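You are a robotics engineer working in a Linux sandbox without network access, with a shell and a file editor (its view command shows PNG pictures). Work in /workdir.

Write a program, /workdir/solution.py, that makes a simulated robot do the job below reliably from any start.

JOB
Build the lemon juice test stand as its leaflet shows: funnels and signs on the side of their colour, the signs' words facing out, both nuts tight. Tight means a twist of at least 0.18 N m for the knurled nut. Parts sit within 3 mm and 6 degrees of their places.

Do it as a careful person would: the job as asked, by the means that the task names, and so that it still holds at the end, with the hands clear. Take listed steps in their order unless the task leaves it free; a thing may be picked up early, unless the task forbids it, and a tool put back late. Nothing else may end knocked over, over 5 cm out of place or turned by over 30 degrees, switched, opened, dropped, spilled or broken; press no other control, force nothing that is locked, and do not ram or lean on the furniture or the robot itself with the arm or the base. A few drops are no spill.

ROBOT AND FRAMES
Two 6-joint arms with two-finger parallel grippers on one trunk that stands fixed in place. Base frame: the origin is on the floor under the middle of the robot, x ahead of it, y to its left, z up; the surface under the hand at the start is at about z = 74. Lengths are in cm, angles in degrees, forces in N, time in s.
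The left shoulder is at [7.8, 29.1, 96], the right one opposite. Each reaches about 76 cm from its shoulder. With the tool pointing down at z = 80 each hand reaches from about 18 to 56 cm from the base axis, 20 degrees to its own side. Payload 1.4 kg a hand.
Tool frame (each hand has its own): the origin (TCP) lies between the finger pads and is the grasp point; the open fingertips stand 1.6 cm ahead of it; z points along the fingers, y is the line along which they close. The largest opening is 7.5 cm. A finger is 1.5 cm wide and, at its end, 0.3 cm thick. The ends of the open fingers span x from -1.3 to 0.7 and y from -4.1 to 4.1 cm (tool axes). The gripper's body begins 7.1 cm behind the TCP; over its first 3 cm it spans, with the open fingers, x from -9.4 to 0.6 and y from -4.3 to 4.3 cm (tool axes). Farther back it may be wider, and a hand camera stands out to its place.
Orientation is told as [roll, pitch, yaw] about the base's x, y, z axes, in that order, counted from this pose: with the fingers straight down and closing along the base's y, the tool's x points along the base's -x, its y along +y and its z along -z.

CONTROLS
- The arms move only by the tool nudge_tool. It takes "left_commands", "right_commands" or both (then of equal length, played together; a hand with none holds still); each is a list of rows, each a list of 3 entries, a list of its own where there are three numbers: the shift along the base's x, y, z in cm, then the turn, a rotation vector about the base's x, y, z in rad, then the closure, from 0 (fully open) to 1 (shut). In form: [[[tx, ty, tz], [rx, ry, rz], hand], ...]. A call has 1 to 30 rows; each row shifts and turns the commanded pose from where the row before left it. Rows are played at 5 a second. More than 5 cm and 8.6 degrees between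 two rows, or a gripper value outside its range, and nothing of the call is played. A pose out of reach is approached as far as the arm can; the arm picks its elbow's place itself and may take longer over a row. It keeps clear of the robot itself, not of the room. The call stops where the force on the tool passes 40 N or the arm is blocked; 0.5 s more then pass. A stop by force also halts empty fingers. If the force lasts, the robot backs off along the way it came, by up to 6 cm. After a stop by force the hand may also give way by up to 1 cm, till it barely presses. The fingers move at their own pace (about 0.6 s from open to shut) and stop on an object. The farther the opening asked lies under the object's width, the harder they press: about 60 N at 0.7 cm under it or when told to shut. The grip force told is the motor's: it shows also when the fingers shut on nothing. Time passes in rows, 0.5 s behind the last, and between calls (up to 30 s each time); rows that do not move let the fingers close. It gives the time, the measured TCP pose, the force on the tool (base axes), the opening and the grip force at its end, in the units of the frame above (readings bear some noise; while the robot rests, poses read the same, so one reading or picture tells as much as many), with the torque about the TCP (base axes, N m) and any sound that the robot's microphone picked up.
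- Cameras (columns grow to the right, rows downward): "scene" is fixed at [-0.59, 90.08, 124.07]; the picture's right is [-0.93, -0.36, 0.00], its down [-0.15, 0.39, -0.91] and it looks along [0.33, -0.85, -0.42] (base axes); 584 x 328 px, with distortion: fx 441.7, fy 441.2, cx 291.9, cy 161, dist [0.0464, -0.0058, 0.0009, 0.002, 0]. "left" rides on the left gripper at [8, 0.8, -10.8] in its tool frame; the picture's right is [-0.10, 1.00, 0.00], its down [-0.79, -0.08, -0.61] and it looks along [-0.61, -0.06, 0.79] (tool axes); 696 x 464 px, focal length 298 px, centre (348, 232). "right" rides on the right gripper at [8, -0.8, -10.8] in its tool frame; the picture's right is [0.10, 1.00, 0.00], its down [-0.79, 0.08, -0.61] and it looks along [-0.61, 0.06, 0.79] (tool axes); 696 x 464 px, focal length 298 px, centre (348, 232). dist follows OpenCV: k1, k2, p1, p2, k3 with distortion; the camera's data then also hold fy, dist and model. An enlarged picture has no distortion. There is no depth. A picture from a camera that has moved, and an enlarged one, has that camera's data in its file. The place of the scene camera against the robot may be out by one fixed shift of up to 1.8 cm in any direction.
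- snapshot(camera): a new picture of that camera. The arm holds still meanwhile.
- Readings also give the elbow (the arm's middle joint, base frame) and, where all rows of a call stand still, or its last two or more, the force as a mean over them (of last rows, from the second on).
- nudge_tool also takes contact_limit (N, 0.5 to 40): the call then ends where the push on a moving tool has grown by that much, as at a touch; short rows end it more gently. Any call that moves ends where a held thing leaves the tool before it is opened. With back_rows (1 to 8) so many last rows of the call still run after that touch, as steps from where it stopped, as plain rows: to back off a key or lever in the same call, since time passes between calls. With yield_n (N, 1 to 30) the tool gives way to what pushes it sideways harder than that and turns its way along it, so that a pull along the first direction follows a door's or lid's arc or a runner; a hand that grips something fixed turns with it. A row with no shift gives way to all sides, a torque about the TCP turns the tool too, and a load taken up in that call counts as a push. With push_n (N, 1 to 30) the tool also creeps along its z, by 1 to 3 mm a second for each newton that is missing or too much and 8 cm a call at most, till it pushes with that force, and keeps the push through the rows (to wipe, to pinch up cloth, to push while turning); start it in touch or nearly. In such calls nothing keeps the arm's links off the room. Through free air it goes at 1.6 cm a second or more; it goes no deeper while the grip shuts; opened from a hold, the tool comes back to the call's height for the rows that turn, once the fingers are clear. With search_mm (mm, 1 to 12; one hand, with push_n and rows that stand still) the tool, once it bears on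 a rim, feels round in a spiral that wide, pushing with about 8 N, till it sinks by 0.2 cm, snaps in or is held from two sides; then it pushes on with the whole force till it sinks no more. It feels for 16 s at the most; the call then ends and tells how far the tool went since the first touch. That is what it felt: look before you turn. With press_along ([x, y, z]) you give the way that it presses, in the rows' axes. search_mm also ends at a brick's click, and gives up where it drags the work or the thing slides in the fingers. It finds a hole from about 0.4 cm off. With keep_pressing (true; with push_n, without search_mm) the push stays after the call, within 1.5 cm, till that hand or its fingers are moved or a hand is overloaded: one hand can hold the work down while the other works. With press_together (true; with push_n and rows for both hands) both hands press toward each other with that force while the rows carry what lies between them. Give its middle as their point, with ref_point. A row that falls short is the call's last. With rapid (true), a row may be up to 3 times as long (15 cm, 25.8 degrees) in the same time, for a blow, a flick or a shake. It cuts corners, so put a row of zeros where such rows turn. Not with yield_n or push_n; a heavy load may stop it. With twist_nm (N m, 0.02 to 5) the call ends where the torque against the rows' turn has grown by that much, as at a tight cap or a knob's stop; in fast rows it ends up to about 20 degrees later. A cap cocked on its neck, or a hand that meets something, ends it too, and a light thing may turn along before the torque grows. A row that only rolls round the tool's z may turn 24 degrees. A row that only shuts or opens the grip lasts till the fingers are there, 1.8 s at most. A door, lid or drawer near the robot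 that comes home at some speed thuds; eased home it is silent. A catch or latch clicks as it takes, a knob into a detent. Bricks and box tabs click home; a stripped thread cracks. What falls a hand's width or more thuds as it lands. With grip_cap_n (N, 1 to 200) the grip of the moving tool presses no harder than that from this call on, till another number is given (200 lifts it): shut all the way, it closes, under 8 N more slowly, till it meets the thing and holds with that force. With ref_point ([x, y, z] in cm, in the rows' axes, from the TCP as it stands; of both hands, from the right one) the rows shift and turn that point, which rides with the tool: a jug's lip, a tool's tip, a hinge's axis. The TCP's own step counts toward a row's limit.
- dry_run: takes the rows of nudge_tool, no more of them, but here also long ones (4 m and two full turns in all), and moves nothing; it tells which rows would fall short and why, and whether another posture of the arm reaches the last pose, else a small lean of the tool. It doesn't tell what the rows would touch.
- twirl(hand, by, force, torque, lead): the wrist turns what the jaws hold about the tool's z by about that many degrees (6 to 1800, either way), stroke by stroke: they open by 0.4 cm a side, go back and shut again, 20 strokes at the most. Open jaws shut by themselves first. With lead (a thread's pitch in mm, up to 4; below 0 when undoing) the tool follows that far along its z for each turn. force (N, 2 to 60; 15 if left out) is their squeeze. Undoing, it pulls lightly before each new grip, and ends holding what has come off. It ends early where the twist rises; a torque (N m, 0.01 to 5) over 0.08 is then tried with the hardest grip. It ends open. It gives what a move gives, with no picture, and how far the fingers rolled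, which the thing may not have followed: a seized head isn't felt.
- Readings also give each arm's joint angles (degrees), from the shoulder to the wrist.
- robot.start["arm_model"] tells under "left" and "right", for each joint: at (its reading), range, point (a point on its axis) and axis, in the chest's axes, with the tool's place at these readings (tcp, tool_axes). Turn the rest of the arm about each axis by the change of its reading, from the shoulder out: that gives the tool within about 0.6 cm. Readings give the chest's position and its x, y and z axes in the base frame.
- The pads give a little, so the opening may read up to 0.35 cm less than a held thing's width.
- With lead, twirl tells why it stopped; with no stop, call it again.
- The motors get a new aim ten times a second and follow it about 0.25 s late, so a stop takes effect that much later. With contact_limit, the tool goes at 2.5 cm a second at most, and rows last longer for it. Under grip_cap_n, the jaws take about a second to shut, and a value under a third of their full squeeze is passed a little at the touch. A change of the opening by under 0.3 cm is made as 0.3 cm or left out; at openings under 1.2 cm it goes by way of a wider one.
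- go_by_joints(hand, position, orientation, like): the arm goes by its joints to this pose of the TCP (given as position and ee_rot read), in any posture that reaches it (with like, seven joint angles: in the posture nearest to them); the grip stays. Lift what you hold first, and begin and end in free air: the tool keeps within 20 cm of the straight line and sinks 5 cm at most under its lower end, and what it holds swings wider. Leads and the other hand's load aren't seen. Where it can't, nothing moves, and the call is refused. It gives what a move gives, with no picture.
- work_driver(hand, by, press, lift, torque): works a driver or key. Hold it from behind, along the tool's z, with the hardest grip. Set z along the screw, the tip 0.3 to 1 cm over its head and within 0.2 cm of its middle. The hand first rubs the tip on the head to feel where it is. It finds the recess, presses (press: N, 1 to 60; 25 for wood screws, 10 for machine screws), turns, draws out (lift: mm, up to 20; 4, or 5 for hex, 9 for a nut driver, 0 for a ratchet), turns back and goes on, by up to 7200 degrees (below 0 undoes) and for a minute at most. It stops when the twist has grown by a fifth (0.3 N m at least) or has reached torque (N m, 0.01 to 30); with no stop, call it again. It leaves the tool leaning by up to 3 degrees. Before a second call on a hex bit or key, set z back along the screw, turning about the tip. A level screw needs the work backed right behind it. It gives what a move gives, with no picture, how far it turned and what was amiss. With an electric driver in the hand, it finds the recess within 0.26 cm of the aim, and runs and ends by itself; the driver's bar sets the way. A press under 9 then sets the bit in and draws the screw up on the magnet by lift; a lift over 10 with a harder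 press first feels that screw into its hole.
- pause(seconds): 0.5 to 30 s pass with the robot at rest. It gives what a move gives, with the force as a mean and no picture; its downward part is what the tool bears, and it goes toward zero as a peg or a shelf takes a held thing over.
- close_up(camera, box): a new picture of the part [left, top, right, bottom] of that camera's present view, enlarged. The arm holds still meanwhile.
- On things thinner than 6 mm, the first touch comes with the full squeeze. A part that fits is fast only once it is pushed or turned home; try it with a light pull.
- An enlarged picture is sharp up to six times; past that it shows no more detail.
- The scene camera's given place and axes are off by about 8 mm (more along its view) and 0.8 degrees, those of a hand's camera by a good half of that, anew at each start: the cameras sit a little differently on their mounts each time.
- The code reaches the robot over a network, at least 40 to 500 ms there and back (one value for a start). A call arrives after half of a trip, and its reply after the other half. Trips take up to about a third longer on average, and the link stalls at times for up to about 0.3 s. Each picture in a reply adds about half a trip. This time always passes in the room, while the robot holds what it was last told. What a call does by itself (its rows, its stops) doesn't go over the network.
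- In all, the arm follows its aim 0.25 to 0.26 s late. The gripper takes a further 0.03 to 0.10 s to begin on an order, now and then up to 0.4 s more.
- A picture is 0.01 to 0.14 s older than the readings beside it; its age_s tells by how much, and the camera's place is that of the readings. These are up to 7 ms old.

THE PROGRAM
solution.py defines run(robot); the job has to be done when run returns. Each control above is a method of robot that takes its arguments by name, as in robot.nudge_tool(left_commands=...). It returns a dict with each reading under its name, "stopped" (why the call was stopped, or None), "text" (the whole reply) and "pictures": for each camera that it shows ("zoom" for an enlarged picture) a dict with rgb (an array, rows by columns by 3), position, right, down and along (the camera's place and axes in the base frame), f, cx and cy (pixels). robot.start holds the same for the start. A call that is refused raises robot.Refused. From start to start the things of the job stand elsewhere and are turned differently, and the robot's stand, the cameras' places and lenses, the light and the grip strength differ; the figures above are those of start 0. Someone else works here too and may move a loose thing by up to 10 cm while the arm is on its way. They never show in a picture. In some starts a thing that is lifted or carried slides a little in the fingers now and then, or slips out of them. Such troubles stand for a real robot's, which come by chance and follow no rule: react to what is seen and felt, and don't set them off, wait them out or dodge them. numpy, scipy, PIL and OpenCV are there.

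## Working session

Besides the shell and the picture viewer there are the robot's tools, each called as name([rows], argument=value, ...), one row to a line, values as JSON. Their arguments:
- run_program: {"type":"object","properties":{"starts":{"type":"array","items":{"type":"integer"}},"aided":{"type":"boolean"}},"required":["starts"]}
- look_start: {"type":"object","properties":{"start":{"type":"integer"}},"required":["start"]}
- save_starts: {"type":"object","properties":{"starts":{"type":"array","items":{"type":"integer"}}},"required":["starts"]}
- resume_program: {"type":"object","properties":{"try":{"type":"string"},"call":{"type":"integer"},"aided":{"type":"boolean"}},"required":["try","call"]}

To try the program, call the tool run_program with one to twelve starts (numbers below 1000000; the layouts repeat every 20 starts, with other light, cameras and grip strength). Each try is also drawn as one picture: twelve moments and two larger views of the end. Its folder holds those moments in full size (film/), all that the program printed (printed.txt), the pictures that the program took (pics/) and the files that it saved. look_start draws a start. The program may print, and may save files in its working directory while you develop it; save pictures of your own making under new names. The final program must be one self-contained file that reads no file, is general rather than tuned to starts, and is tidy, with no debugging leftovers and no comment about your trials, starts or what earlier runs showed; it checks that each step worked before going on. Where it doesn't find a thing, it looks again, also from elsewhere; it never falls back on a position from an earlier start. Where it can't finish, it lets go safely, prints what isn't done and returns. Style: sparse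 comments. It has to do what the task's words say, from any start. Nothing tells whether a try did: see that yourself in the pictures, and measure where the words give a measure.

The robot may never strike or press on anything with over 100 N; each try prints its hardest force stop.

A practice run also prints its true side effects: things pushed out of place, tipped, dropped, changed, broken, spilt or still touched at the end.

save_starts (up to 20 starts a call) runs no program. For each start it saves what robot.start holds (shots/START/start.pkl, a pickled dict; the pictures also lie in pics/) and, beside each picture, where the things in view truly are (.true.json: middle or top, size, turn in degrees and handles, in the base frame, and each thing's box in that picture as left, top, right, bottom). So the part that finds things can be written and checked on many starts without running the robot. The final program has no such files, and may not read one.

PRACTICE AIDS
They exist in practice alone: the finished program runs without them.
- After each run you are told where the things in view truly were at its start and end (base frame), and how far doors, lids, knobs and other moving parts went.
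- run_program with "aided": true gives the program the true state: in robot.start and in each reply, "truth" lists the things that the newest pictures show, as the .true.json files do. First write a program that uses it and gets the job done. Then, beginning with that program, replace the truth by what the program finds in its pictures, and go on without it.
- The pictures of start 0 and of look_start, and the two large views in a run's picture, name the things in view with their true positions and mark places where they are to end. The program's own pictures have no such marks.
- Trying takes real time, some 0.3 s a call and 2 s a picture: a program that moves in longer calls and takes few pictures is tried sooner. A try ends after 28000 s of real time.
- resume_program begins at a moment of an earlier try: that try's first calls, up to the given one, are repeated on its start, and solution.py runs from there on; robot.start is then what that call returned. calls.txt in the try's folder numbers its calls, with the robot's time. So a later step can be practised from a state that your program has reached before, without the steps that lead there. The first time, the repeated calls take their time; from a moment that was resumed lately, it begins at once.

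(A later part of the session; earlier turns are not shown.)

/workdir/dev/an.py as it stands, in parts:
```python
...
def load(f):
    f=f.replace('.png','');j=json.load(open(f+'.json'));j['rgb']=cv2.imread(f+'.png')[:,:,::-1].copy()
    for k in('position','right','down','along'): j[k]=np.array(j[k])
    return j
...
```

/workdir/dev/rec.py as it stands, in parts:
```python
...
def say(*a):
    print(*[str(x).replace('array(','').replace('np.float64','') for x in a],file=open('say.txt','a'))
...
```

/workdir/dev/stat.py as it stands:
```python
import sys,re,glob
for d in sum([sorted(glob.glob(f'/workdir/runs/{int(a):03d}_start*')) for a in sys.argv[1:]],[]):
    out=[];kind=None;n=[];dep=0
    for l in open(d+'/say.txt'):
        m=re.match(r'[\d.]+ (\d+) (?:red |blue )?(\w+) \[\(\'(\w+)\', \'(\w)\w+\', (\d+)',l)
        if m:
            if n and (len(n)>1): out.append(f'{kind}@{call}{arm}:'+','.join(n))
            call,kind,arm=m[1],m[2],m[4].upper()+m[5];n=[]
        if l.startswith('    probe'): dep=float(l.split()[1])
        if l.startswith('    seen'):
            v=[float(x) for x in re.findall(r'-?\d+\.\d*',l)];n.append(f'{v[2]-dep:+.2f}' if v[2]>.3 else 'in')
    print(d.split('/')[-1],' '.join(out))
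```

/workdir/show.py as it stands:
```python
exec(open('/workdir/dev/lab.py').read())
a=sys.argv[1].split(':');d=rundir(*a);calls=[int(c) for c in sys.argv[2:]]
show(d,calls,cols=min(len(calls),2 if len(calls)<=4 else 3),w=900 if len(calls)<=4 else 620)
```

run_program(starts=[60,63,65,66,70,74,76,77,78,79,45,46], aided=true)

```text
start 60: the program ran to its end; ended at 2639 s after 1631 calls; force stops 0; side effects: jt reamer0 is still touched; picture: runs/044_start60/film.png
truly, at the start (base frame, cm): marble slab middle [44.0, 4.0, 75.1], turned -101.0 degrees; funnel bridge middle [30.9, 4.5, 74.6], turned -90.0 degrees; square post middle [52.0, 36.6, 81.4], turned -79.0 degrees; test glass middle [27.8, 44.2, 77.8], turned -43.0 degrees; blue sign middle [47.7, 27.7, 77.7], turned -79.0 degrees; blue funnel middle [66.7, -37.2, 76.7], turned -74.0 degrees; pip sieve middle [36.3, -21.1, 75.6], turned 177.0 degrees; reamer cone middle [21.5, 0.7, 76.7], turned 163.0 degrees; square post middle [53.3, 29.5, 81.4], turned -79.0 degrees; test glass middle [27.2, 35.2, 77.8], turned 159.0 degrees; red sign middle [46.1, 36.3, 77.7], turned -79.0 degrees; red funnel middle [53.4, -21.8, 76.7], turned -118.0 degrees; pip sieve middle [30.1, -34.3, 75.6], turned -23.0 degrees; reamer cone middle [40.6, -33.1, 76.7], turned -130.0 degrees; knurled nut middle [35.6, 23.3, 74.8], turned -103.0 degrees; knurled nut middle [23.8, 7.9, 74.8], turned 1.0 degrees
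truly, at the end (base frame, cm): marble slab middle [44.0, 4.0, 75.1], turned -101.0 degrees; funnel bridge middle [45.0, 3.8, 87.0], turned -101.0 degrees; square post middle [47.3, 16.0, 81.6], turned -101.0 degrees; test glass middle [45.9, 8.9, 79.3], turned -100.0 degrees; blue sign middle [41.9, 15.4, 77.5], turned 79.0 degrees; blue funnel middle [45.0, 9.1, 87.9], turned -101.0 degrees; pip sieve middle [44.0, -1.4, 91.2], turned -132.0 degrees; reamer cone middle [49.1, 1.9, 96.1], turned -98.0 degrees; red funnel middle [43.3, -0.8, 87.9], turned -132.0 degrees; pip sieve middle [45.9, 9.1, 91.2], turned -11.0 degrees; reamer cone middle [40.6, -33.1, 76.7], turned -130.0 degrees; knurled nut middle [47.3, 16.0, 88.4], turned -34.0 degrees; leaflet middle [74.3, -3.8, 87.3], turned -84.0 degrees; post holder middle [50.0, 32.6, 75.2], turned -79.0 degrees
  r = _umath_linalg.det(a, signature=signature)
rm/_rotation.pyx", line 1159, in scipy.spatial.transform._rotation.Rotation.from_matrix
    u, s, vh = gufunc(a, signature=signature)
               ~~~~~~^^^^^^^^^^^^^^^^^^^^^^^^
    raise LinAlgError("SVD did not converge")
numpy.linalg.LinAlgError: SVD did not converge

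start 63: the program ran to its end; ended at 2194 s after 986 calls; force stops 0; side effects: none; picture: runs/044_start63/film.png
truly, at the start (base frame, cm): marble slab middle [58.3, -2.9, 75.1], turned -76.0 degrees; funnel bridge middle [38.9, -14.5, 74.6], turned -91.0 degrees; square post middle [62.1, 32.5, 81.4], turned -74.0 degrees; test glass middle [36.4, 6.2, 77.8], turned 34.0 degrees; blue sign middle [58.7, 23.2, 77.7], turned -74.0 degrees; blue funnel middle [63.3, -38.7, 76.7], turned -70.0 degrees; pip sieve middle [48.3, -27.5, 75.6], turned -89.0 degrees; reamer cone middle [38.7, -35.2, 76.7], turned -153.0 degrees; square post middle [64.1, 25.5, 81.4], turned -74.0 degrees; test glass middle [43.0, 16.4, 77.8], turned 123.0 degrees; red sign middle [56.3, 31.7, 77.7], turned -74.0 degrees; red funnel middle [60.0, -25.2, 76.7], turned -87.0 degrees; pip sieve middle [49.4, -47.3, 75.6], turned 26.0 degrees; reamer cone middle [35.6, -44.3, 76.7], turned 27.0 degrees; knurled nut middle [46.4, 27.3, 74.8], turned 107.0 degrees; knurled nut middle [36.8, 34.8, 74.8], turned -94.0 degrees
truly, at the end (base frame, cm): marble slab middle [58.3, -2.9, 75.1], turned -76.0 degrees; funnel bridge middle [59.2, -2.7, 87.0], turned -75.0 degrees; square post middle [56.2, 9.4, 81.6], turned -77.0 degrees; test glass middle [60.6, -7.6, 79.3], turned 3.0 degrees; blue sign middle [51.5, 6.5, 77.5], turned -75.0 degrees; blue funnel middle [56.9, 2.2, 87.9], turned -77.0 degrees; pip sieve middle [60.7, -7.6, 91.2], turned -76.0 degrees; reamer cone middle [60.8, -7.5, 92.7], turned -75.0 degrees; square post middle [62.4, -14.7, 81.6], turned -168.0 degrees; test glass middle [58.0, 2.4, 79.3], turned 129.0 degrees; red sign middle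 [56.9, -14.3, 77.5], turned 104.0 degrees; red funnel middle [59.7, -7.8, 87.9], turned -75.0 degrees; pip sieve middle [57.7, 2.4, 91.2], turned 105.0 degrees; reamer cone middle [57.8, 2.4, 92.7], turned 104.0 degrees; knurled nut middle [62.4, -14.7, 88.4], turned 18.0 degrees; knurled nut middle [56.2, 9.4, 88.4], turned -142.0 degrees
The stand is built.

start 65: the program ran to its end; ended at 2024 s after 1011 calls; force stops 0; side effects: none; picture: runs/044_start65/film.png
truly, at the start (base frame, cm): marble slab middle [58.4, -1.2, 75.1], turned -77.0 degrees; funnel bridge middle [42.0, 1.1, 74.6], turned -96.0 degrees; square post middle [68.4, 31.9, 81.4], turned -90.0 degrees; test glass middle [38.9, 27.7, 77.8], turned -57.0 degrees; blue sign middle [62.7, 23.9, 77.7], turned -90.0 degrees; blue funnel middle [69.5, -43.1, 76.7], turned 81.0 degrees; pip sieve middle [42.1, -44.9, 75.6], turned -159.0 degrees; reamer cone middle [38.9, -30.5, 76.7], turned 129.0 degrees; square post middle [68.5, 24.7, 81.4], turned -90.0 degrees; test glass middle [51.0, 35.8, 77.8], turned 174.0 degrees; red sign middle [62.6, 32.7, 77.7], turned -90.0 degrees; red funnel middle [61.9, -24.5, 76.7], turned -83.0 degrees; pip sieve middle [48.9, -25.7, 75.6], turned 3.0 degrees; reamer cone middle [54.1, -50.5, 76.7], turned -141.0 degrees; knurled nut middle [45.3, 22.8, 74.8], turned -81.0 degrees; knurled nut middle [33.7, 12.4, 74.8], turned -95.0 degrees
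truly, at the end (base frame, cm): marble slab middle [58.4, -1.2, 75.1], turned -77.0 degrees; funnel bridge middle [59.4, -1.0, 87.0], turned -77.0 degrees; square post middle [56.6, 11.3, 81.6], turned -169.0 degrees; test glass middle [60.6, -6.1, 79.3], turned -88.0 degrees; blue sign middle [52.0, 8.4, 77.5], turned -77.0 degrees; blue funnel middle [57.2, 3.8, 87.9], turned -77.0 degrees; pip sieve middle [58.1, 3.9, 91.2], turned -168.0 degrees; reamer cone middle [60.6, -6.0, 92.7], turned -167.0 degrees; square post middle [62.1, -13.2, 81.6], turned -169.0 degrees; test glass middle [58.2, 4.1, 79.3], turned 111.0 degrees; red sign middle [56.6, -12.6, 77.5], turned 102.0 degrees; red funnel middle [59.7, -6.2, 87.9], turned -77.0 degrees; pip sieve middle [60.6, -6.1, 91.2], turned 13.0 degrees; reamer cone middle [58.1, 3.9, 92.7], turned -78.0 degrees; knurled nut middle [56.6, 11.3, 88.4], turned -126.0 degrees; knurled nut middle [62.1, -13.2, 88.4], turned -171.0 degrees
The stand is built.

start 66: the program ran to its end; ended at 1365 s after 660 calls; force stops 0; side effects: none; picture: runs/044_start66/film.png
truly, at the start (base frame, cm): marble slab middle [47.3, -4.6, 75.1], turned -95.0 degrees; funnel bridge middle [32.9, -5.1, 74.6], turned -99.0 degrees; square post middle [55.6, 24.4, 81.4], turned -103.0 degrees; test glass middle [23.8, 6.8, 77.8], turned 177.0 degrees; blue sign middle [48.1, 17.9, 77.7], turned -103.0 degrees; blue funnel middle [51.6, -39.6, 76.7], turned -171.0 degrees; pip sieve middle [34.2, -29.4, 75.6], turned -32.0 degrees; square post middle [54.0, 17.4, 81.4], turned -103.0 degrees; test glass middle [31.9, 26.6, 77.8], turned -8.0 degrees; red sign middle [50.1, 26.5, 77.7], turned -103.0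 degrees; red funnel middle [51.5, -27.2, 76.7], turned -93.0 degrees; pip sieve middle [28.2, -47.7, 75.6], turned -142.0 degrees; reamer cone middle [40.0, -40.9, 76.7], turned 64.0 degrees; knurled nut middle [38.0, 17.3, 74.8], turned -160.0 degrees; knurled nut middle [28.3, 18.2, 74.8], turned 131.0 degrees; leaflet middle [70.3, -15.6, 87.3], turned -87.0 degrees
truly, at the end (base frame, cm): marble slab middle [47.3, -4.6, 75.1], turned -95.0 degrees; funnel bridge middle [48.2, -4.7, 87.0], turned -95.0 degrees; square post middle [49.3, 7.7, 81.6], turned -95.0 degrees; test glass middle [47.8, -9.9, 79.3], turned 142.0 degrees; blue sign middle [44.0, 6.6, 77.5], turned -95.0 degrees; blue funnel middle [51.6, -39.6, 76.7], turned -171.0 degrees; pip sieve middle [34.2, -29.4, 75.6], turned -32.0 degrees; reamer cone middle [22.3, -10.5, 76.7], turned 155.0 degrees; square post middle [47.3, -17.1, 81.6], turned 174.0 degrees; test glass middle [48.7, 0.6, 79.3], turned -28.0 degrees; red sign middle [42.3, -14.9, 77.5], turned 85.0 degrees; red funnel middle [51.5, -27.2, 76.7], turned -93.0 degrees; pip sieve middle [28.2, -47.7, 75.6], turned -142.0 degrees; reamer cone middle [40.0, -40.9, 76.7], turned 64.0 degrees; knurled nut middle [47.3, -17.1, 88.4], turned 36.0 degrees; knurled nut middle [49.3, 7.6, 88.4], turned -109.0 degrees
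truly, parts that move: right fridge door turns from 0 (shut) to 100 (open) degrees: 0 at the start, 0 to 0 on the way, 0 at the end
Stopped: the arm did not get there.
Not done: nut on the blue side, funnel on the red side, funnel on the blue side, sieve on the red side, sieve on the blue side, cone on the red side, cone on the blue side

start 70: the program ran to its end; ended at 1994 s after 988 calls; force stops 0; side effects: none; picture: runs/044_start70/film.png
truly, at the start (base frame, cm): marble slab middle [55.4, 12.6, 75.1], turned -96.0 degrees; funnel bridge middle [38.5, 13.2, 74.6], turned 94.0 degrees; square post middle [53.4, 42.4, 81.4], turned -93.0 degrees; test glass middle [49.1, 60.0, 77.8], turned 72.0 degrees; blue sign middle [47.1, 34.8, 77.7], turned -93.0 degrees; blue funnel middle [64.6, -23.1, 76.7], turned -64.0 degrees; pip sieve middle [51.2, -21.3, 75.6], turned 90.0 degrees; reamer cone middle [29.6, -13.3, 76.7], turned 4.0 degrees; square post middle [52.9, 35.2, 81.4], turned -93.0 degrees; test glass middle [65.9, 41.0, 77.8], turned 42.0 degrees; red sign middle [47.6, 43.6, 77.7], turned -93.0 degrees; red funnel middle [58.6, -9.8, 76.7], turned 106.0 degrees; pip sieve middle [40.3, -31.7, 75.6], turned -96.0 degrees; reamer cone middle [37.7, -19.7, 76.7], turned 82.0 degrees; knurled nut middle [29.2, 27.1, 74.8], turned 174.0 degrees; knurled nut middle [52.5, 50.9, 74.8], turned -13.0 degrees
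truly, at the end (base frame, cm): marble slab middle [55.4, 12.6, 75.1], turned -96.0 degrees; funnel bridge middle [56.3, 12.5, 87.0], turned 84.0 degrees; square post middle [57.7, 24.9, 81.6], turned -98.0 degrees; test glass middle [56.8, 17.6, 79.3], turned -25.0 degrees; blue sign middle [52.3, 23.8, 77.5], turned 84.0 degrees; blue funnel middle [55.9, 17.8, 87.9], turned -95.0 degrees; pip sieve middle [55.9, 7.4, 91.2], turned 174.0 degrees; reamer cone middle [56.8, 17.8, 92.7], turned 84.0 degrees; square post middle [55.1, 0.0, 81.6], turned -98.0 degrees; test glass middle [55.8, 7.3, 79.3], turned -24.0 degrees; red sign middle [50.1, 2.2, 77.5], turned 84.0 degrees; red funnel middle [55.0, 7.4, 87.9], turned -96.0 degrees; pip sieve middle [56.8, 17.7, 91.2], turned -6.0 degrees; reamer cone middle [55.9, 7.3, 92.7], turned 84.0 degrees; knurled nut middle [55.1, 0.0, 88.4], turned 174.0 degrees; knurled nut middle [57.7, 24.9, 88.4], turned 72.0 degrees
The stand is built.

start 74: the program ran to its end; ended at 677 s after 374 calls; force stops 0; side effects: none; picture: runs/044_start74/film.png
truly, at the start (base frame, cm): marble slab middle [41.5, -2.4, 75.1], turned -91.0 degrees; funnel bridge middle [30.5, -3.7, 74.6], turned -90.0 degrees; square post middle [51.6, 30.0, 81.4], turned -99.0 degrees; test glass middle [26.0, 15.2, 77.8], turned -179.0 degrees; blue sign middle [44.6, 23.1, 77.7], turned -99.0 degrees; blue funnel middle [61.3, -40.5, 76.7], turned 179.0 degrees; pip sieve middle [34.5, -25.9, 75.6], turned -113.0 degrees; reamer cone middle [54.2, -5.6, 76.7], turned 87.0 degrees; square post middle [50.5, 22.9, 81.4], turned -99.0 degrees; test glass middle [29.4, 34.8, 77.8], turned -97.0 degrees; red sign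 middle [46.1, 31.8, 77.7], turned -99.0 degrees; red funnel middle [50.6, -26.9, 76.7], turned 89.0 degrees; pip sieve middle [33.4, -46.8, 75.6], turned 117.0 degrees; reamer cone middle [22.9, -10.4, 76.7], turned -73.0 degrees; knurled nut middle [29.5, 22.9, 74.8], turned -105.0 degrees; knurled nut middle [44.5, 44.1, 74.8], turned -76.0 degrees
truly, at the end (base frame, cm): marble slab middle [41.5, -2.4, 75.1], turned -91.0 degrees; funnel bridge middle [30.5, -3.7, 74.6], turned -90.0 degrees; square post middle [42.8, 10.1, 81.6], turned -90.0 degrees; test glass middle [42.4, -7.6, 79.3], turned 134.0 degrees; blue sign middle [37.5, 8.6, 77.5], turned 89.0 degrees; blue funnel middle [61.3, -40.5, 76.7], turned 179.0 degrees; pip sieve middle [34.5, -25.9, 75.6], turned -113.0 degrees; reamer cone middle [54.2, -5.6, 76.7], turned 87.0 degrees; square post middle [42.3, -14.9, 81.6], turned 179.0 degrees; test glass middle [42.7, 2.8, 79.3], turned 85.0 degrees; red sign middle [37.1, -13.0, 77.5], turned 88.0 degrees; red funnel middle [50.6, -26.9, 76.7], turned 89.0 degrees; pip sieve middle [33.4, -46.8, 75.6], turned 117.0 degrees; reamer cone middle [22.9, -10.4, 76.7], turned -73.0 degrees; knurled nut middle [29.4, 22.9, 74.8], turned -106.0 degrees; knurled nut middle [44.5, 44.1, 74.8], turned -76.0 degrees
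Stopped: no grasp gets the bridge to its place.
Not done: bridge, nut on the red side, nut on the blue side, funnel on the red side, funnel on the blue side, sieve on the red side, sieve on the blue side, cone on the red side, cone on the blue side

start 76: the program ran to its end; ended at 1828 s after 902 calls; force stops 0; side effects: none; picture: runs/044_start76/film.png
truly, at the start (base frame, cm): marble slab middle [49.2, 11.6, 75.1], turned -87.0 degrees; funnel bridge middle [32.5, 11.2, 74.6], turned -88.0 degrees; square post middle [50.5, 40.8, 81.4], turned -91.0 degrees; test glass middle [22.4, 17.8, 77.8], turned 78.0 degrees; blue sign middle [44.6, 32.8, 77.7], turned -91.0 degrees; blue funnel middle [57.2, -27.9, 76.7], turned 72.0 degrees; pip sieve middle [34.6, -16.1, 75.6], turned 25.0 degrees; reamer cone middle [22.7, 3.8, 76.7], turned 164.0 degrees; square post middle [50.4, 33.6, 81.4], turned -91.0 degrees; test glass middle [37.7, 37.9, 77.8], turned 58.0 degrees; red sign middle [44.7, 41.6, 77.7], turned -91.0 degrees; red funnel middle [51.1, -12.1, 76.7], turned -99.0 degrees; pip sieve middle [34.7, -30.5, 75.6], turned 97.0 degrees; reamer cone middle [24.2, -19.1, 76.7], turned 15.0 degrees; knurled nut middle [28.9, 51.6, 74.8], turned -150.0 degrees; knurled nut middle [56.4, 40.4, 74.8], turned -71.0 degrees
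truly, at the end (base frame, cm): marble slab middle [49.2, 11.6, 75.1], turned -87.0 degrees; funnel bridge middle [50.3, 11.7, 87.0], turned -87.0 degrees; square post middle [49.6, 24.1, 81.6], turned -89.0 degrees; test glass middle [50.4, 6.5, 79.3], turned -180.0 degrees; blue sign middle [44.5, 22.1, 77.5], turned -87.0 degrees; blue funnel middle [49.2, 16.8, 87.9], turned -87.0 degrees; pip sieve middle [50.7, 6.5, 91.2], turned 93.0 degrees; reamer cone middle [50.8, 6.5, 92.7], turned -87.0 degrees; square post middle [50.9, -0.8, 81.6], turned -88.0 degrees; test glass middle [49.9, 16.9, 79.3], turned 33.0 degrees; red sign middle [45.5, 0.7, 77.5], turned 93.0 degrees; red funnel middle [49.7, 6.4, 87.9], turned -88.0 degrees; pip sieve middle [50.2, 16.8, 91.2], turned -177.0 degrees; reamer cone middle [50.1, 16.8, 92.7], turned 93.0 degrees; knurled nut middle [49.6, 24.1, 88.4], turned 43.0 degrees; knurled nut middle [50.9, -0.8, 88.4], turned -78.0 degrees
The stand is built.

start 77: the program ran to its end; ended at 1657 s after 880 calls; force stops 0; side effects: none; picture: runs/044_start77/film.png
truly, at the start (base frame, cm): marble slab middle [51.7, -1.5, 75.1], turned -95.0 degrees; funnel bridge middle [33.4, -1.1, 74.6], turned 76.0 degrees; square post middle [53.3, 29.4, 81.4], turned -94.0 degrees; test glass middle [57.8, 41.5, 77.8], turned 97.0 degrees; blue sign middle [46.9, 21.8, 77.7], turned -94.0 degrees; blue funnel middle [57.2, -36.8, 76.7], turned -97.0 degrees; pip sieve middle [40.0, -26.0, 75.6], turned -72.0 degrees; reamer cone middle [29.6, -21.2, 76.7], turned -116.0 degrees; square post middle [52.8, 22.2, 81.4], turned -94.0 degrees; test glass middle [30.6, 31.3, 77.8], turned -173.0 degrees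; red sign middle [47.6, 30.6, 77.7], turned -94.0 degrees; red funnel middle [55.6, -24.0, 76.7], turned -106.0 degrees; pip sieve middle [41.4, -43.9, 75.6], turned -159.0 degrees; reamer cone middle [55.2, -48.5, 76.7], turned 119.0 degrees; knurled nut middle [41.0, 17.3, 74.8], turned 141.0 degrees; knurled nut middle [63.9, 39.2, 74.8], turned 81.0 degrees
truly, at the end (base frame, cm): marble slab middle [51.7, -1.5, 75.1], turned -95.0 degrees; funnel bridge middle [52.8, -1.5, 87.0], turned 85.0 degrees; square post middle [53.8, 10.8, 81.6], turned -96.0 degrees; test glass middle [53.2, 3.5, 79.3], turned 47.0 degrees; blue sign middle [48.4, 9.5, 77.5], turned 85.0 degrees; blue funnel middle [52.3, 3.8, 87.9], turned -95.0 degrees; pip sieve middle [52.5, -6.7, 91.2], turned -95.0 degrees; reamer cone middle [52.6, -6.6, 92.7], turned -95.0 degrees; square post middle [51.7, -14.1, 81.6], turned 173.0 degrees; test glass middle [52.3, -6.7, 79.3], turned -162.0 degrees; red sign middle [46.7, -12.0, 77.5], turned -95.0 degrees; red funnel middle [51.5, -6.6, 87.9], turned -96.0 degrees; pip sieve middle [53.3, 3.7, 91.2], turned 175.0 degrees; reamer cone middle [53.3, 3.7, 92.7], turned 175.0 degrees; knurled nut middle [51.7, -14.1, 88.4], turned 67.0 degrees; knurled nut middle [53.8, 10.8, 88.4], turned 7.0 degrees
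The stand is built.

start 78: the program ran to its end; ended at 1786 s after 816 calls; force stops 0; side effects: none; picture: runs/044_start78/film.png
truly, at the start (base frame, cm): marble slab middle [48.4, 1.6, 75.1], turned -91.0 degrees; funnel bridge middle [33.3, 3.9, 74.6], turned -97.0 degrees; square post middle [52.6, 32.9, 81.4], turned -93.0 degrees; test glass middle [28.0, 22.7, 77.8], turned 75.0 degrees; blue sign middle [46.3, 25.3, 77.7], turned -93.0 degrees; blue funnel middle [64.9, -39.6, 76.7], turned -104.0 degrees; pip sieve middle [38.1, -22.4, 75.6], turned -90.0 degrees; reamer cone middle [46.0, -31.5, 76.7], turned 104.0 degrees; square post middle [52.2, 25.7, 81.4], turned -93.0 degrees; test glass middle [38.7, 22.8, 77.8], turned -106.0 degrees; red sign middle [46.9, 34.1, 77.7], turned -93.0 degrees; red funnel middle [52.2, -19.4, 76.7], turned -89.0 degrees; pip sieve middle [41.3, -41.0, 75.6], turned 98.0 degrees; reamer cone middle [27.9, -15.6, 76.7], turned -140.0 degrees; knurled nut middle [29.9, 43.2, 74.8], turned 101.0 degrees; knurled nut middle [33.8, 33.2, 74.8], turned -10.0 degrees
truly, at the end (base frame, cm): marble slab middle [48.4, 1.6, 75.1], turned -91.0 degrees; funnel bridge middle [49.3, 1.5, 87.0], turned -91.0 degrees; square post middle [49.6, 14.0, 81.6], turned -93.0 degrees; test glass middle [49.4, 6.7, 79.3], turned 90.0 degrees; blue sign middle [44.1, 12.4, 77.5], turned -91.0 degrees; blue funnel middle [48.6, 6.8, 87.9], turned -91.0 degrees; pip sieve middle [49.1, -3.6, 91.2], turned -91.0 degrees; reamer cone middle [49.5, 6.8, 92.7], turned 179.0 degrees; square post middle [49.2, -10.9, 81.6], turned -93.0 degrees; test glass middle [49.2, -3.6, 79.3], turned -124.0 degrees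; red sign middle [44.0, -9.1, 77.5], turned -91.0 degrees; red funnel middle [48.2, -3.6, 87.9], turned -90.0 degrees; pip sieve middle [49.5, 6.9, 91.2], turned 89.0 degrees; reamer cone middle [49.1, -3.6, 92.7], turned 179.0 degrees; knurled nut middle [49.6, 14.0, 88.4], turned -96.0 degrees; knurled nut middle [49.2, -10.9, 88.4], turned -97.0 degrees
The stand is built.

start 79: the program ran to its end; ended at 1999 s after 969 calls; force stops 0; side effects: none; picture: runs/044_start79/film.png
truly, at the start (base frame, cm): marble slab middle [54.9, 7.7, 75.1], turned -85.0 degrees; funnel bridge middle [43.1, 7.7, 74.6], turned -91.0 degrees; square post middle [61.0, 39.3, 81.4], turned -111.0 degrees; test glass middle [72.7, 42.4, 77.8], turned -79.0 degrees; blue sign middle [52.7, 33.9, 77.7], turned -111.0 degrees; blue funnel middle [64.9, -34.3, 76.7], turned 176.0 degrees; pip sieve middle [49.3, -15.6, 75.6], turned -96.0 degrees; reamer cone middle [38.4, -33.7, 76.7], turned 50.0 degrees; square post middle [58.4, 32.6, 81.4], turned -111.0 degrees; test glass middle [42.9, 43.0, 77.8], turned 63.0 degrees; red sign middle [55.9, 42.1, 77.7], turned -111.0 degrees; red funnel middle [61.6, -15.7, 76.7], turned -90.0 degrees; pip sieve middle [49.4, -31.5, 75.6], turned -80.0 degrees; reamer cone middle [36.3, -11.2, 76.7], turned 170.0 degrees; knurled nut middle [34.9, 4.0, 74.8], turned 48.0 degrees; knurled nut middle [34.0, 33.6, 74.8], turned -13.0 degrees
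truly, at the end (base frame, cm): marble slab middle [54.9, 7.7, 75.1], turned -85.0 degrees; funnel bridge middle [55.9, 7.8, 87.0], turned -85.0 degrees; square post middle [54.8, 20.2, 81.6], turned -87.0 degrees; test glass middle [55.5, 13.0, 79.3], turned -61.0 degrees; blue sign middle [49.8, 18.0, 77.5], turned -85.0 degrees; blue funnel middle [54.6, 12.9, 87.9], turned -86.0 degrees; pip sieve middle [56.5, 2.6, 91.2], turned -86.0 degrees; reamer cone middle [55.6, 13.0, 92.7], turned -176.0 degrees; square post middle [57.0, -4.7, 81.6], turned -177.0 degrees; test glass middle [56.4, 2.6, 79.3], turned 21.0 degrees; red sign middle [51.7, -3.4, 77.5], turned -85.0 degrees; red funnel middle [55.5, 2.5, 87.9], turned -86.0 degrees; pip sieve middle [55.6, 13.0, 91.2], turned 5.0 degrees; reamer cone middle [56.5, 2.7, 92.7], turned -176.0 degrees; knurled nut middle [57.0, -4.7, 88.4], turned 6.0 degrees; knurled nut middle [54.9, 20.2, 88.4], turned 47.0 degrees
The stand is built.

start 45: the program ran to its end; ended at 2163 s after 1024 calls; force stops 0; side effects: none; picture: runs/044_start45/film.png
truly, at the start (base frame, cm): marble slab middle [58.4, -1.2, 75.1], turned -77.0 degrees; funnel bridge middle [42.0, 1.1, 74.6], turned -96.0 degrees; square post middle [68.4, 31.9, 81.4], turned -90.0 degrees; test glass middle [38.9, 27.7, 77.8], turned -57.0 degrees; blue sign middle [62.7, 23.9, 77.7], turned -90.0 degrees; blue funnel middle [69.5, -43.1, 76.7], turned 81.0 degrees; pip sieve middle [42.1, -44.9, 75.6], turned -159.0 degrees; reamer cone middle [38.9, -30.5, 76.7], turned 129.0 degrees; square post middle [68.5, 24.7, 81.4], turned -90.0 degrees; test glass middle [51.0, 35.8, 77.8], turned 174.0 degrees;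 red sign middle [62.6, 32.7, 77.7], turned -90.0 degrees; red funnel middle [61.9, -24.5, 76.7], turned -83.0 degrees; pip sieve middle [48.9, -25.7, 75.6], turned 3.0 degrees; reamer cone middle [54.1, -50.5, 76.7], turned -141.0 degrees; knurled nut middle [45.3, 22.8, 74.8], turned -81.0 degrees; knurled nut middle [33.7, 12.4, 74.8], turned -95.0 degrees
truly, at the end (base frame, cm): marble slab middle [58.4, -1.2, 75.1], turned -77.0 degrees; funnel bridge middle [59.3, -0.9, 87.0], turned -78.0 degrees; square post middle [56.7, 11.2, 81.6], turned -169.0 degrees; test glass middle [60.6, -6.1, 79.3], turned -90.0 degrees; blue sign middle [51.9, 8.5, 77.5], turned 102.0 degrees; blue funnel middle [57.4, 3.9, 87.9], turned -78.0 degrees; pip sieve middle [58.4, 4.1, 91.2], turned -168.0 degrees; reamer cone middle [60.6, -5.9, 92.7], turned -168.0 degrees; square post middle [62.1, -13.1, 81.6], turned -169.0 degrees; test glass middle [58.4, 4.1, 79.3], turned 91.0 degrees; red sign middle [56.6, -12.7, 77.5], turned 102.0 degrees; red funnel middle [59.6, -6.2, 87.9], turned -78.0 degrees; pip sieve middle [60.6, -5.9, 91.2], turned 12.0 degrees; reamer cone middle [58.4, 4.2, 92.7], turned -78.0 degrees; knurled nut middle [56.7, 11.2, 88.4], turned -127.0 degrees; knurled nut middle [62.1, -13.1, 88.4], turned -173.0 degrees
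The stand is built.

start 46: the program ran to its end; ended at 4361 s after 2762 calls; force stops 0; side effects: none; picture: runs/044_start46/film.png
truly, at the start (base frame, cm): marble slab middle [47.3, -4.6, 75.1], turned -95.0 degrees; funnel bridge middle [32.9, -5.1, 74.6], turned -99.0 degrees; square post middle [55.6, 24.4, 81.4], turned -103.0 degrees; test glass middle [23.8, 6.8, 77.8], turned 177.0 degrees; blue sign middle [48.1, 17.9, 77.7], turned -103.0 degrees; blue funnel middle [51.6, -39.6, 76.7], turned -171.0 degrees; pip sieve middle [34.2, -29.4, 75.6], turned -32.0 degrees; reamer cone middle [22.3, -10.5, 76.7], turned 155.0 degrees; square post middle [54.0, 17.4, 81.4], turned -103.0 degrees; test glass middle [31.9, 26.6, 77.8], turned -8.0 degrees; red sign middle [50.1, 26.5, 77.7], turned -103.0 degrees; red funnel middle [51.5, -27.2, 76.7], turned -93.0 degrees; pip sieve middle [28.2, -47.7, 75.6], turned -142.0 degrees; reamer cone middle [40.0, -40.9, 76.7], turned 64.0 degrees; knurled nut middle [38.0, 17.3, 74.8], turned -160.0 degrees; knurled nut middle [28.3, 18.2, 74.8], turned 131.0 degrees
truly, at the end (base frame, cm): marble slab middle [47.3, -4.6, 75.1], turned -95.0 degrees; funnel bridge middle [48.2, -4.6, 87.0], turned -95.0 degrees; square post middle [49.4, 7.8, 81.6], turned -97.0 degrees; test glass middle [47.8, -9.8, 79.3], turned 142.0 degrees; blue sign middle [44.1, 6.6, 77.5], turned 85.0 degrees; blue funnel middle [47.7, 0.7, 87.9], turned -97.0 degrees; pip sieve middle [47.8, -9.6, 91.2], turned -10.0 degrees; reamer cone middle [47.8, -9.6, 92.7], turned -11.0 degrees; square post middle [47.3, -17.1, 81.6], turned 174.0 degrees; test glass middle [48.8, 0.6, 79.3], turned -24.0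 degrees; red sign middle [42.3, -15.0, 77.5], turned 85.0 degrees; red funnel middle [46.9, -9.5, 87.9], turned -106.0 degrees; pip sieve middle [48.6, 0.7, 91.2], turned -6.0 degrees; reamer cone middle [48.6, 0.8, 92.7], turned 82.0 degrees; knurled nut middle [47.3, -17.1, 88.4], turned -97.0 degrees; knurled nut middle [49.4, 7.8, 88.4], turned 108.0 degrees
truly, parts that move: right fridge door turns from 0 (shut) to 100 (open) degrees: 0 at the start, 0 to 0 on the way, 0 at the end
The stand is built.
```

```bash
cd /workdir && cat > dev/tr.sh <<'E'
for d in runs/$1_start*; do echo "== ${d##*_} $(grep -ac probe $d/say.txt) probes"; grep -a "TROUBLE\|DROP\|MISSED\|found again\|Error\|False$\|REFUSED\|SOUND\|STOP" $d/say.txt | grep -av "twist\|torque" | cut -c1-110 | uniq -c | head -${2:-8}; done
E
sh dev/tr.sh 044 12; python3 dev/stat.py 44 | tail -15
```

```text
== start45 15 probes
      1     TROUBLE the blue funnel has not stayed where it was put
      1     found again blue funnel 1.02 [38.97 -0.58 76.77] 0
== start46 134 probes
      1    STOP 613 stopped in row 7 (left hand): the held thing left the tool; the commanded pose is now the measured
      1     TROUBLE the sieve is not where it was
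      1     found again sieve 1.33 [ 28.69 -47.85  75.54] 0
      2     TROUBLE no free way for the arm
     13     TROUBLE the cone does not go in
== start60 68 probes
      1     TROUBLE the red sign can't be made out in the other hand
      1     TROUBLE no free way for the arm
      1     TROUBLE the blue funnel is not where it was
      1     found again blue funnel 1.32 [ 66.9  -36.87  76.58] 0
      1     TROUBLE no free way for the arm
      5     TROUBLE the cone does not go in
      1     raise LinAlgError("SVD did not converge")
      1 numpy.linalg.LinAlgError: SVD did not converge
== start63 16 probes
== start65 16 probes
      1     TROUBLE the glass is not where it was
      1     found again glass 1.32 [43.6  29.44 75.86] 89
== start66 11 probes
      1     TROUBLE the bridge is not where it was
      1     found again bridge 1.47 [34.75 -0.35 74.84] 0
      1    MISSED 0.0
      1     TROUBLE the arm did not get there
      1     found again nut 1.4 [50.69  7.79 88.39] 0
      2    MISSED 0.0
      1     TROUBLE the arm did not get there
== start70 15 probes
      1     TROUBLE the sieve is not where it was
      1     found again sieve 1.34 [ 43.56 -27.79  75.44] 0
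== start74 10 probes
      1    STOP 217 stopped in row 11 (left hand): the held thing left the tool; the commanded pose is now the measure
      1     DROP glass [39.48 24.54 80.76]
      1     TROUBLE the glass has slipped out
      1     found again glass 1.09 [32.   21.82 75.99] 89
== start76 16 probes
      1     TROUBLE the red funnel is not where it was
      1     found again red funnel 1.11 [ 43.46 -18.14  76.59] 0
== start77 15 probes
== start78 16 probes
      1     TROUBLE the red funnel is not where it was
      1     found again red funnel 1.21 [ 53.22 -18.81  76.64] 0
== start79 20 probes
      1     TROUBLE the red funnel has not stayed where it was put
      1     found again red funnel 1.25 [ 37.59 -23.04  76.67] 0
044_start45 
044_start46 post@265L22:-0.10,in cone@796R29:-0.10,-0.10,+0.02,-0.10,-0.11,-0.10,-0.12,-0.01,-0.10 cone@932R32:-0.08,-0.08,-0.08,-0.09,+0.05,+0.03,-0.10,-0.08,-0.09 cone@1084R20:-0.17,+0.00,+0.00,-0.17,-0.17,-0.01,-0.18,+0.02,-0.17 cone@1200R21:-0.17,-0.01,+0.01,-0.17,-0.16,+0.00,-0.18,+0.02,-0.17 cone@1353R20:-0.18,-0.01,-0.17,+0.00,-0.18,-0.17,-0.22,-0.01,-0.19 cone@1500R23:-0.19,-0.19,-0.01,-0.19,-0.19,-0.01,-0.20,+0.01,-0.18 cone@1667R18:-0.20,-0.04,-0.04,-0.20,-0.19,-0.04,-0.23,-0.04,-0.19 cone@1841R20:+0.11,-0.05,+0.02,-0.17,-0.18,+0.02,-0.19,+0.02,-0.18 cone@1997R28:-0.20,+0.01,-0.19,+0.02,-0.18,+0.02,-0.04,+0.02,-0.19 cone@2126R29:-0.18,+0.03,-0.19,+0.02,-0.20,+0.02,-0.22,+0.05,-0.20 cone@2272R33:-0.21,+0.01,-0.21,+0.02,-0.21,+0.01,-0.25,+0.03,-0.22 cone@2396R34:-0.22,+0.02,-0.23,+0.03,-0.23,+0.03,-0.26,-0.25,-0.26 cone@2517R34:+0.01,+0.01,-0.28,-0.01,+0.00,+0.01,-0.32,+0.02,-0.30 cone@2682R36:-0.30,in
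044_start60 sign@128L30:-0.26,-0.26,-0.30,-0.27,-0.30,in bridge@349L5:-0.01,in cone@818R30:-0.06,+0.03,-0.06,-0.06,-0.05,-0.05,-0.07,-0.05,+0.07 cone@938R30:-0.06,-0.05,-0.05,-0.06,+0.06,+0.05,+0.00,+0.07,+0.08 cone@1111R21:-0.12,+0.00,+0.00,-0.01,-0.11,+0.00,-0.12,+0.01,-0.11 cone@1222R22:+0.00,-0.12,+0.00,-0.01,-0.11,-0.02,-0.12,+0.00,-0.10 cone@1365R20:-0.13,-0.03,-0.04,-0.03,-0.06,-0.06,-0.10,-0.01,-0.10
044_start63 bridge@326R43:-0.02,in
044_start65 nut@591L28:+0.10,in
044_start66 sign@89L49:-0.53,in
044_start70 
044_start74 sign@88L22:-0.09,-0.09,in post@293R22:-0.33,-0.31,in
044_start76 post@213L28:-0.40,in
044_start77 
044_start78 post@229L14:-0.15,in
044_start79 sign@56L35:-0.10,in post@251L27:+0.04,+0.02,+0.03,+0.01,-1.07
```

```bash
cd /workdir && f(){ awk "/$2/{p=1} p" runs/044_start$1/say.txt | cut -c1-190 | grep -av "like\|^    see \|CHECK\|^CK\|trim" | head -$3; echo; }; f 46 "cone ..'pick" 42; grep -a socket runs/044_start*/say.txt | cut -c10-; tail -32 runs/044_start60/say.txt | grep -a "line\|Error" | cut -c1-120
```

```text
1567.7 782 cone [('pick', 'right', 30, [ 23.24, -10.44])), ('seat', 'right', 30, [ 49.03, -10.08]))]
    came [ 0.16  0.06  0.14  0.2  -0.07  0.4 ]
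    width 4.66
    held cone 0.83 0.77 108 [ 0.07 -0.02 -0.17  0.07  0.78 -0.15] 
    held cone 0.84 0.74 108 [ 0.01  0.   -0.01 -0.02 -0.   -0.04] 
1586.1 791 cone [('seat', 'right', 29, [ 49.03, -10.08]))]
    held cone 0.84 0.75 108 [ 0.   -0.   -0.   -0.02 -0.03  0.05] 
    socket [0.24 0.28 0.99]
1605.2 796 cone [('seat', 'right', 29, [ 49.03, -10.08]))]
    held cone 0.85 0.75 111 [-0.02 -0.    0.46  1.19  1.32 -1.71] 
    base sieve 0.65 0.47 42 [ 0.09  0.06  0.13 -0.08  0.19  0.  ]
    came [ 0.03 -0.13  3.35 -0.16 -0.21 -0.01]
    held cone 0.86 0.83 111 [-0.    0.    0.01 -0.03  0.05 -0.03] 
    base sieve 0.75 0.66 41 [ 0.02 -0.07  0.03  0.01  0.   -0.  ]
    probe 2.8 [ 0.01 -0.02  2.74 -0.28  0.31 -0.02]
    wiggle [-0.03  0.05  2.75 -0.18  0.31 -0.02]
    held cone 0.86 0.83 111 [-0.    0.   -0.   -0.   -0.07 -0.02] 
    base sieve 0.71 0.65 43 [-0.04  0.05  0.05  0.    0.   -0.  ]
    seen [ 0.01 -0.    2.7  -0.25  0.29  0.  ] 0.0
    TRUE [('reamer cone', [48.0, -9.8, 95.3], 85.0, 0), ('reamer cone', [40.0, -40.9, 76.7], 64.0, 0)]
    came [-0.09 -0.06  3.03 -0.23  0.24 -0.07]
    held cone 0.85 0.82 111 [-0.   -0.    0.    0.01 -0.03  0.01] 
    base sieve 0.72 0.65 45 [-0.   -0.02 -0.05  0.03  0.01 -0.  ]
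    probe 2.8 [-0.03 -0.02  2.72 -0.61  0.19  0.04]
    wiggle [-0.05 -0.02  2.74 -0.58  0.18  0.05]
    held cone 0.84 0.81 111 [-0.    0.   -0.    0.   -0.05 -0.01] 
    base sieve 0.72 0.69 43 [-0.06 -0.03  0.04  0.01 -0.   -0.  ]
    seen [ 0.01  0.    2.7  -0.63  0.17  0.06] 0.01
    TRUE [('reamer cone', [47.9, -9.8, 95.3], 85.0, 1), ('reamer cone', [40.0, -40.9, 76.7], 64.0, 0)]
    came [-0.03 -0.04  3.16 -0.26 -0.05 -0.08]
    held cone 0.87 0.83 111 [-0.    0.   -0.   -0.01 -0.04  0.  ] 
    base sieve 0.71 0.62 44 [-0.01  0.08 -0.03  0.01  0.   -0.  ]
    probe 2.8 [-0.03 -0.18  2.86 -0.68 -0.06 -0.07]
    wiggle [-0.17 -0.07  2.86  0.2   0.5  -0.25]
    held cone 0.88 0.84 111 [-0.   -0.    0.    0.    0.03  0.02] 
    base sieve 0.74 0.72 44 [-0.13  0.08  0.03 -0.01 -0.    0.  ]
    seen [-0.04 -0.15  2.82  0.23  0.52 -0.26] 0.01
    TRUE [('reamer cone', [47.9, -10.0, 95.5], 85.0, 1), ('reamer cone', [40.0, -40.9, 76.7], 64.0, 0)]
    held cone 0.84 0.76 112 [ 0.    0.    0.    0.05  0.06 -0.08] 
    base sieve 0.75 0.64 29 [ 0.15 -0.16 -0.07  0.08 -0.06  0.  ]
    came [-0.05 -0.03  2.81 -0.34  0.09  0.12]
    held cone 0.86 0.82 112 [-0.    0.   -0.   -0.04 -0.05  0.03] 

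start45/say.txt:    socket [0.24 0.99 0.22]
start45/say.txt:    socket [0.22 0.99 0.24]
start46/say.txt:    socket [0.24 0.28 0.99]
start46/say.txt:    socket [0.3  0.27 0.98]
start60/say.txt:    socket [0.24 0.23 0.99]
start63/say.txt:    socket [0.29 0.99 0.28]
start63/say.txt:    socket [0.3  0.99 0.26]
start65/say.txt:    socket [0.26 0.99 0.27]
start65/say.txt:    socket [0.23 0.99 0.26]
start70/say.txt:    socket [0.99 0.26 0.24]
start70/say.txt:    socket [0.99 0.3  0.28]
start76/say.txt:    socket [0.95 0.31 0.3 ]
start76/say.txt:    socket [0.99 0.29 0.34]
start77/say.txt:    socket [0.25 0.26 0.99]
start77/say.txt:    socket [0.24 0.99 0.25]
start78/say.txt:    socket [0.26 0.99 0.26]
start78/say.txt:    socket [0.99 0.25 0.21]
start79/say.txt:    socket [0.99 0.27 0.26]
start79/say.txt:    socket [0.28 0.27 0.99]
  File "solution.py", line 2466, in run
  File "solution.py", line 2396, in run
  File "solution.py", line 2362, in build
  File "solution.py", line 2343, in fill
  File "solution.py", line 2292, in step_on
  File "solution.py", line 2053, in insert
  File "solution.py", line 83, in step_to
  File "scipy/spatial/transform/_rotation.pyx", line 1159, in scipy.spatial.transform._rotation.Rotation.from_matrix
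    raise LinAlgError("SVD did not converge")
numpy.linalg.LinAlgError: SVD did not converge
```

```bash
cd /workdir && python3 - <<'E'
import pickle
for s,a,b in ((46,770,830),(60,800,850)):
  L=pickle.load(open(f'runs/044_start{s}/log.pkl','rb'));last=None
  for i in range(a,b):
    T=L[i][2].get('truth')
    if T:
        t=[(t['name'][-5:],t['centre'],t['yaw'],t['tilt']) for t in T if ('sieve' in t['name'] or 'cone' in t['name']) and t['centre'][2]>85 and abs(t['centre'][1]-(-9.8 if s==46 else -1.3))<3]
        if t!=last: print(s,i,t)
        last=t
E
ls runs/044_start46/p79?.png runs/044_start46/p8[01]?.png; python3 show.py 44:46 795 797 801 809
```

```text
46 770 [('sieve', [47.9, -9.7, 91.2], -5.0, 0)]
46 776 [('sieve', [48.1, -9.7, 91.2], -5.0, 1)]
46 779 [('sieve', [47.9, -9.7, 91.2], -5.0, 0)]
46 783 [('sieve', [48.9, -9.9, 91.2], -31.0, 3)]
46 785 [('sieve', [48.0, -9.8, 91.2], -31.0, 0)]
46 798 [('sieve', [48.0, -9.8, 91.2], -31.0, 0), (' cone', [46.5, -8.4, 96.7], 97.0, 8)]
46 799 [('sieve', [48.0, -9.8, 91.2], -31.0, 0), (' cone', [47.8, -9.8, 95.9], 87.0, 1)]
46 800 [('sieve', [48.0, -9.8, 91.2], -31.0, 0), (' cone', [47.8, -9.8, 96.0], 87.0, 1)]
46 802 [('sieve', [48.0, -9.8, 91.2], -31.0, 0), (' cone', [48.0, -9.9, 96.0], 85.0, 0)]
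46 803 [('sieve', [48.0, -9.8, 91.2], -31.0, 0), (' cone', [48.0, -9.9, 95.9], 85.0, 1)]
46 804 [('sieve', [48.0, -9.8, 91.2], -31.0, 0), (' cone', [48.0, -9.8, 96.0], 85.0, 0)]
46 808 [('sieve', [48.0, -9.8, 91.2], -31.0, 0), (' cone', [48.1, -9.9, 95.9], 85.0, 1)]
46 811 [('sieve', [48.0, -9.8, 91.2], -31.0, 0), (' cone', [48.0, -9.9, 95.9], 85.0, 1)]
46 813 [('sieve', [48.0, -9.8, 91.2], -30.0, 0), (' cone', [48.0, -9.8, 95.3], 85.0, 0)]
46 816 [('sieve', [48.0, -9.8, 91.2], -30.0, 0), (' cone', [47.9, -9.8, 95.9], 85.0, 1)]
46 817 [('sieve', [48.0, -9.8, 91.2], -30.0, 0), (' cone', [47.9, -9.8, 95.8], 85.0, 0)]
46 818 [('sieve', [48.0, -9.8, 91.2], -30.0, 0), (' cone', [47.9, -9.8, 95.7], 85.0, 0)]
46 819 [('sieve', [48.0, -9.8, 91.2], -30.0, 0), (' cone', [48.1, -9.8, 95.7], 85.0, 1)]
46 820 [('sieve', [48.0, -9.8, 91.2], -30.0, 0), (' cone', [48.0, -9.8, 95.7], 85.0, 0)]
46 823 [('sieve', [48.0, -9.8, 91.2], -30.0, 0), (' cone', [48.0, -9.9, 95.6], 85.0, 1)]
46 825 [('sieve', [47.9, -9.9, 91.2], -30.0, 0), (' cone', [47.9, -9.8, 95.3], 85.0, 1)]
46 828 [('sieve', [47.9, -9.9, 91.2], -30.0, 0), (' cone', [47.9, -9.8, 96.4], 85.0, 1)]
46 829 [('sieve', [47.9, -9.9, 91.2], -30.0, 0), (' cone', [47.9, -9.9, 95.9], 85.0, 0)]
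60 800 [('sieve', [43.9, -1.2, 91.2], -101.0, 0)]
60 804 [('sieve', [45.0, -1.4, 91.2], -115.0, 3)]
60 805 [('sieve', [45.0, -1.4, 91.2], -116.0, 3)]
60 806 [('sieve', [44.6, -1.4, 91.2], -137.0, 2)]
60 807 [('sieve', [44.5, -1.3, 91.2], -137.0, 1)]
60 808 [('sieve', [44.4, -1.3, 91.2], -137.0, 1)]
60 809 [('sieve', [44.2, -1.3, 91.2], -137.0, 0)]
60 813 [('sieve', [44.2, -1.3, 91.2], -137.0, 0), (' cone', [25.5, -0.2, 87.6], -138.0, 59)]
60 814 [('sieve', [44.2, -1.3, 91.2], -137.0, 0), (' cone', [31.8, 0.1, 100.9], -1.0, 80)]
60 818 [('sieve', [44.2, -1.3, 91.2], -137.0, 0), (' cone', [31.8, 0.1, 100.8], -1.0, 80)]
60 819 [('sieve', [44.2, -1.3, 91.2], -137.0, 0), (' cone', [43.8, -1.3, 96.6], -9.0, 0)]
60 822 [('sieve', [44.2, -1.3, 91.2], -137.0, 0), (' cone', [44.1, -1.2, 95.8], -9.0, 1)]
60 825 [('sieve', [44.2, -1.3, 91.2], -137.0, 0), (' cone', [44.1, -1.1, 95.8], -9.0, 1)]
60 826 [('sieve', [44.1, -1.2, 91.2], -136.0, 0), (' cone', [44.1, -1.2, 95.4], -9.0, 2)]
60 827 [('sieve', [44.2, -1.3, 91.2], -136.0, 0), (' cone', [44.2, -1.2, 95.4], -9.0, 2)]
60 829 [('sieve', [44.1, -1.3, 91.2], -136.0, 0), (' cone', [44.1, -1.2, 96.2], -9.0, 2)]
60 830 [('sieve', [44.1, -1.3, 91.2], -136.0, 0), (' cone', [44.0, -1.1, 95.6], -9.0, 1)]
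60 831 [('sieve', [44.1, -1.3, 91.2], -136.0, 0), (' cone', [44.0, -1.1, 95.5], -9.0, 1)]
60 834 [('sieve', [44.1, -1.3, 91.2], -136.0, 0), (' cone', [44.0, -1.2, 95.6], -9.0, 1)]
60 839 [('sieve', [44.2, -1.3, 91.2], -136.0, 0), (' cone', [44.0, -1.2, 95.5], -9.0, 2)]
60 840 [('sieve', [44.2, -1.3, 91.2], -136.0, 0), (' cone', [44.1, -1.2, 95.5], -9.0, 2)]
60 842 [('sieve', [44.1, -1.3, 91.2], -136.0, 0), (' cone', [44.1, -1.2, 96.5], -9.0, 2)]
60 843 [('sieve', [44.1, -1.3, 91.2], -136.0, 0), (' cone', [44.1, -1.2, 95.5], -9.0, 1)]
60 847 [('sieve', [44.1, -1.3, 91.2], -136.0, 0), (' cone', [44.0, -1.2, 95.5], -9.0, 1)]
60 849 [('sieve', [44.1, -1.2, 91.2], -136.0, 0), (' cone', [44.0, -1.2, 95.5], -9.0, 1)]
runs/044_start46/p790.png
runs/044_start46/p793.png
runs/044_start46/p795.png
runs/044_start46/p801.png
runs/044_start46/p806.png
runs/044_start46/p815.png[ WARN:0@0.976] global loadsave.cpp:275 findDecoder imread_('/workdir/runs/044_start46/p797.png'): can't open/read file: check file path/integrity
[ WARN:0@1.038] global loadsave.cpp:275 findDecoder imread_('/workdir/runs/044_start46/p809.png'): can't open/read file: check file path/integrity
Traceback (most recent call last):
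  File "/workdir/show.py", line 3, in <module>
    show(d,calls,cols=min(len(calls),2 if len(calls)<=4 else 3),w=900 if len(calls)<=4 else 620)
    ~~~~^^^^^^^^^^^^^^^^^^^^^^^^^^^^^^^^^^^^^^^^^^^^^^^^^^^^^^^^^^^^^^^^^^^^^^^^^^^^^^^^^^^^^^^^
  File "<string>", line 74, in show
  File "/workdir/mont.py", line 6, in mont
    h=int(w*464/696);s=min(w/im.shape[1],h/im.shape[0]);im=cv2.resize(im,None,fx=s,fy=s,interpolation=cv2.INTER_AREA if s<1 else cv2.INTER_CUBIC)
                             ^^^^^^^^
AttributeError: 'NoneType' object has no attribute 'shape'
```

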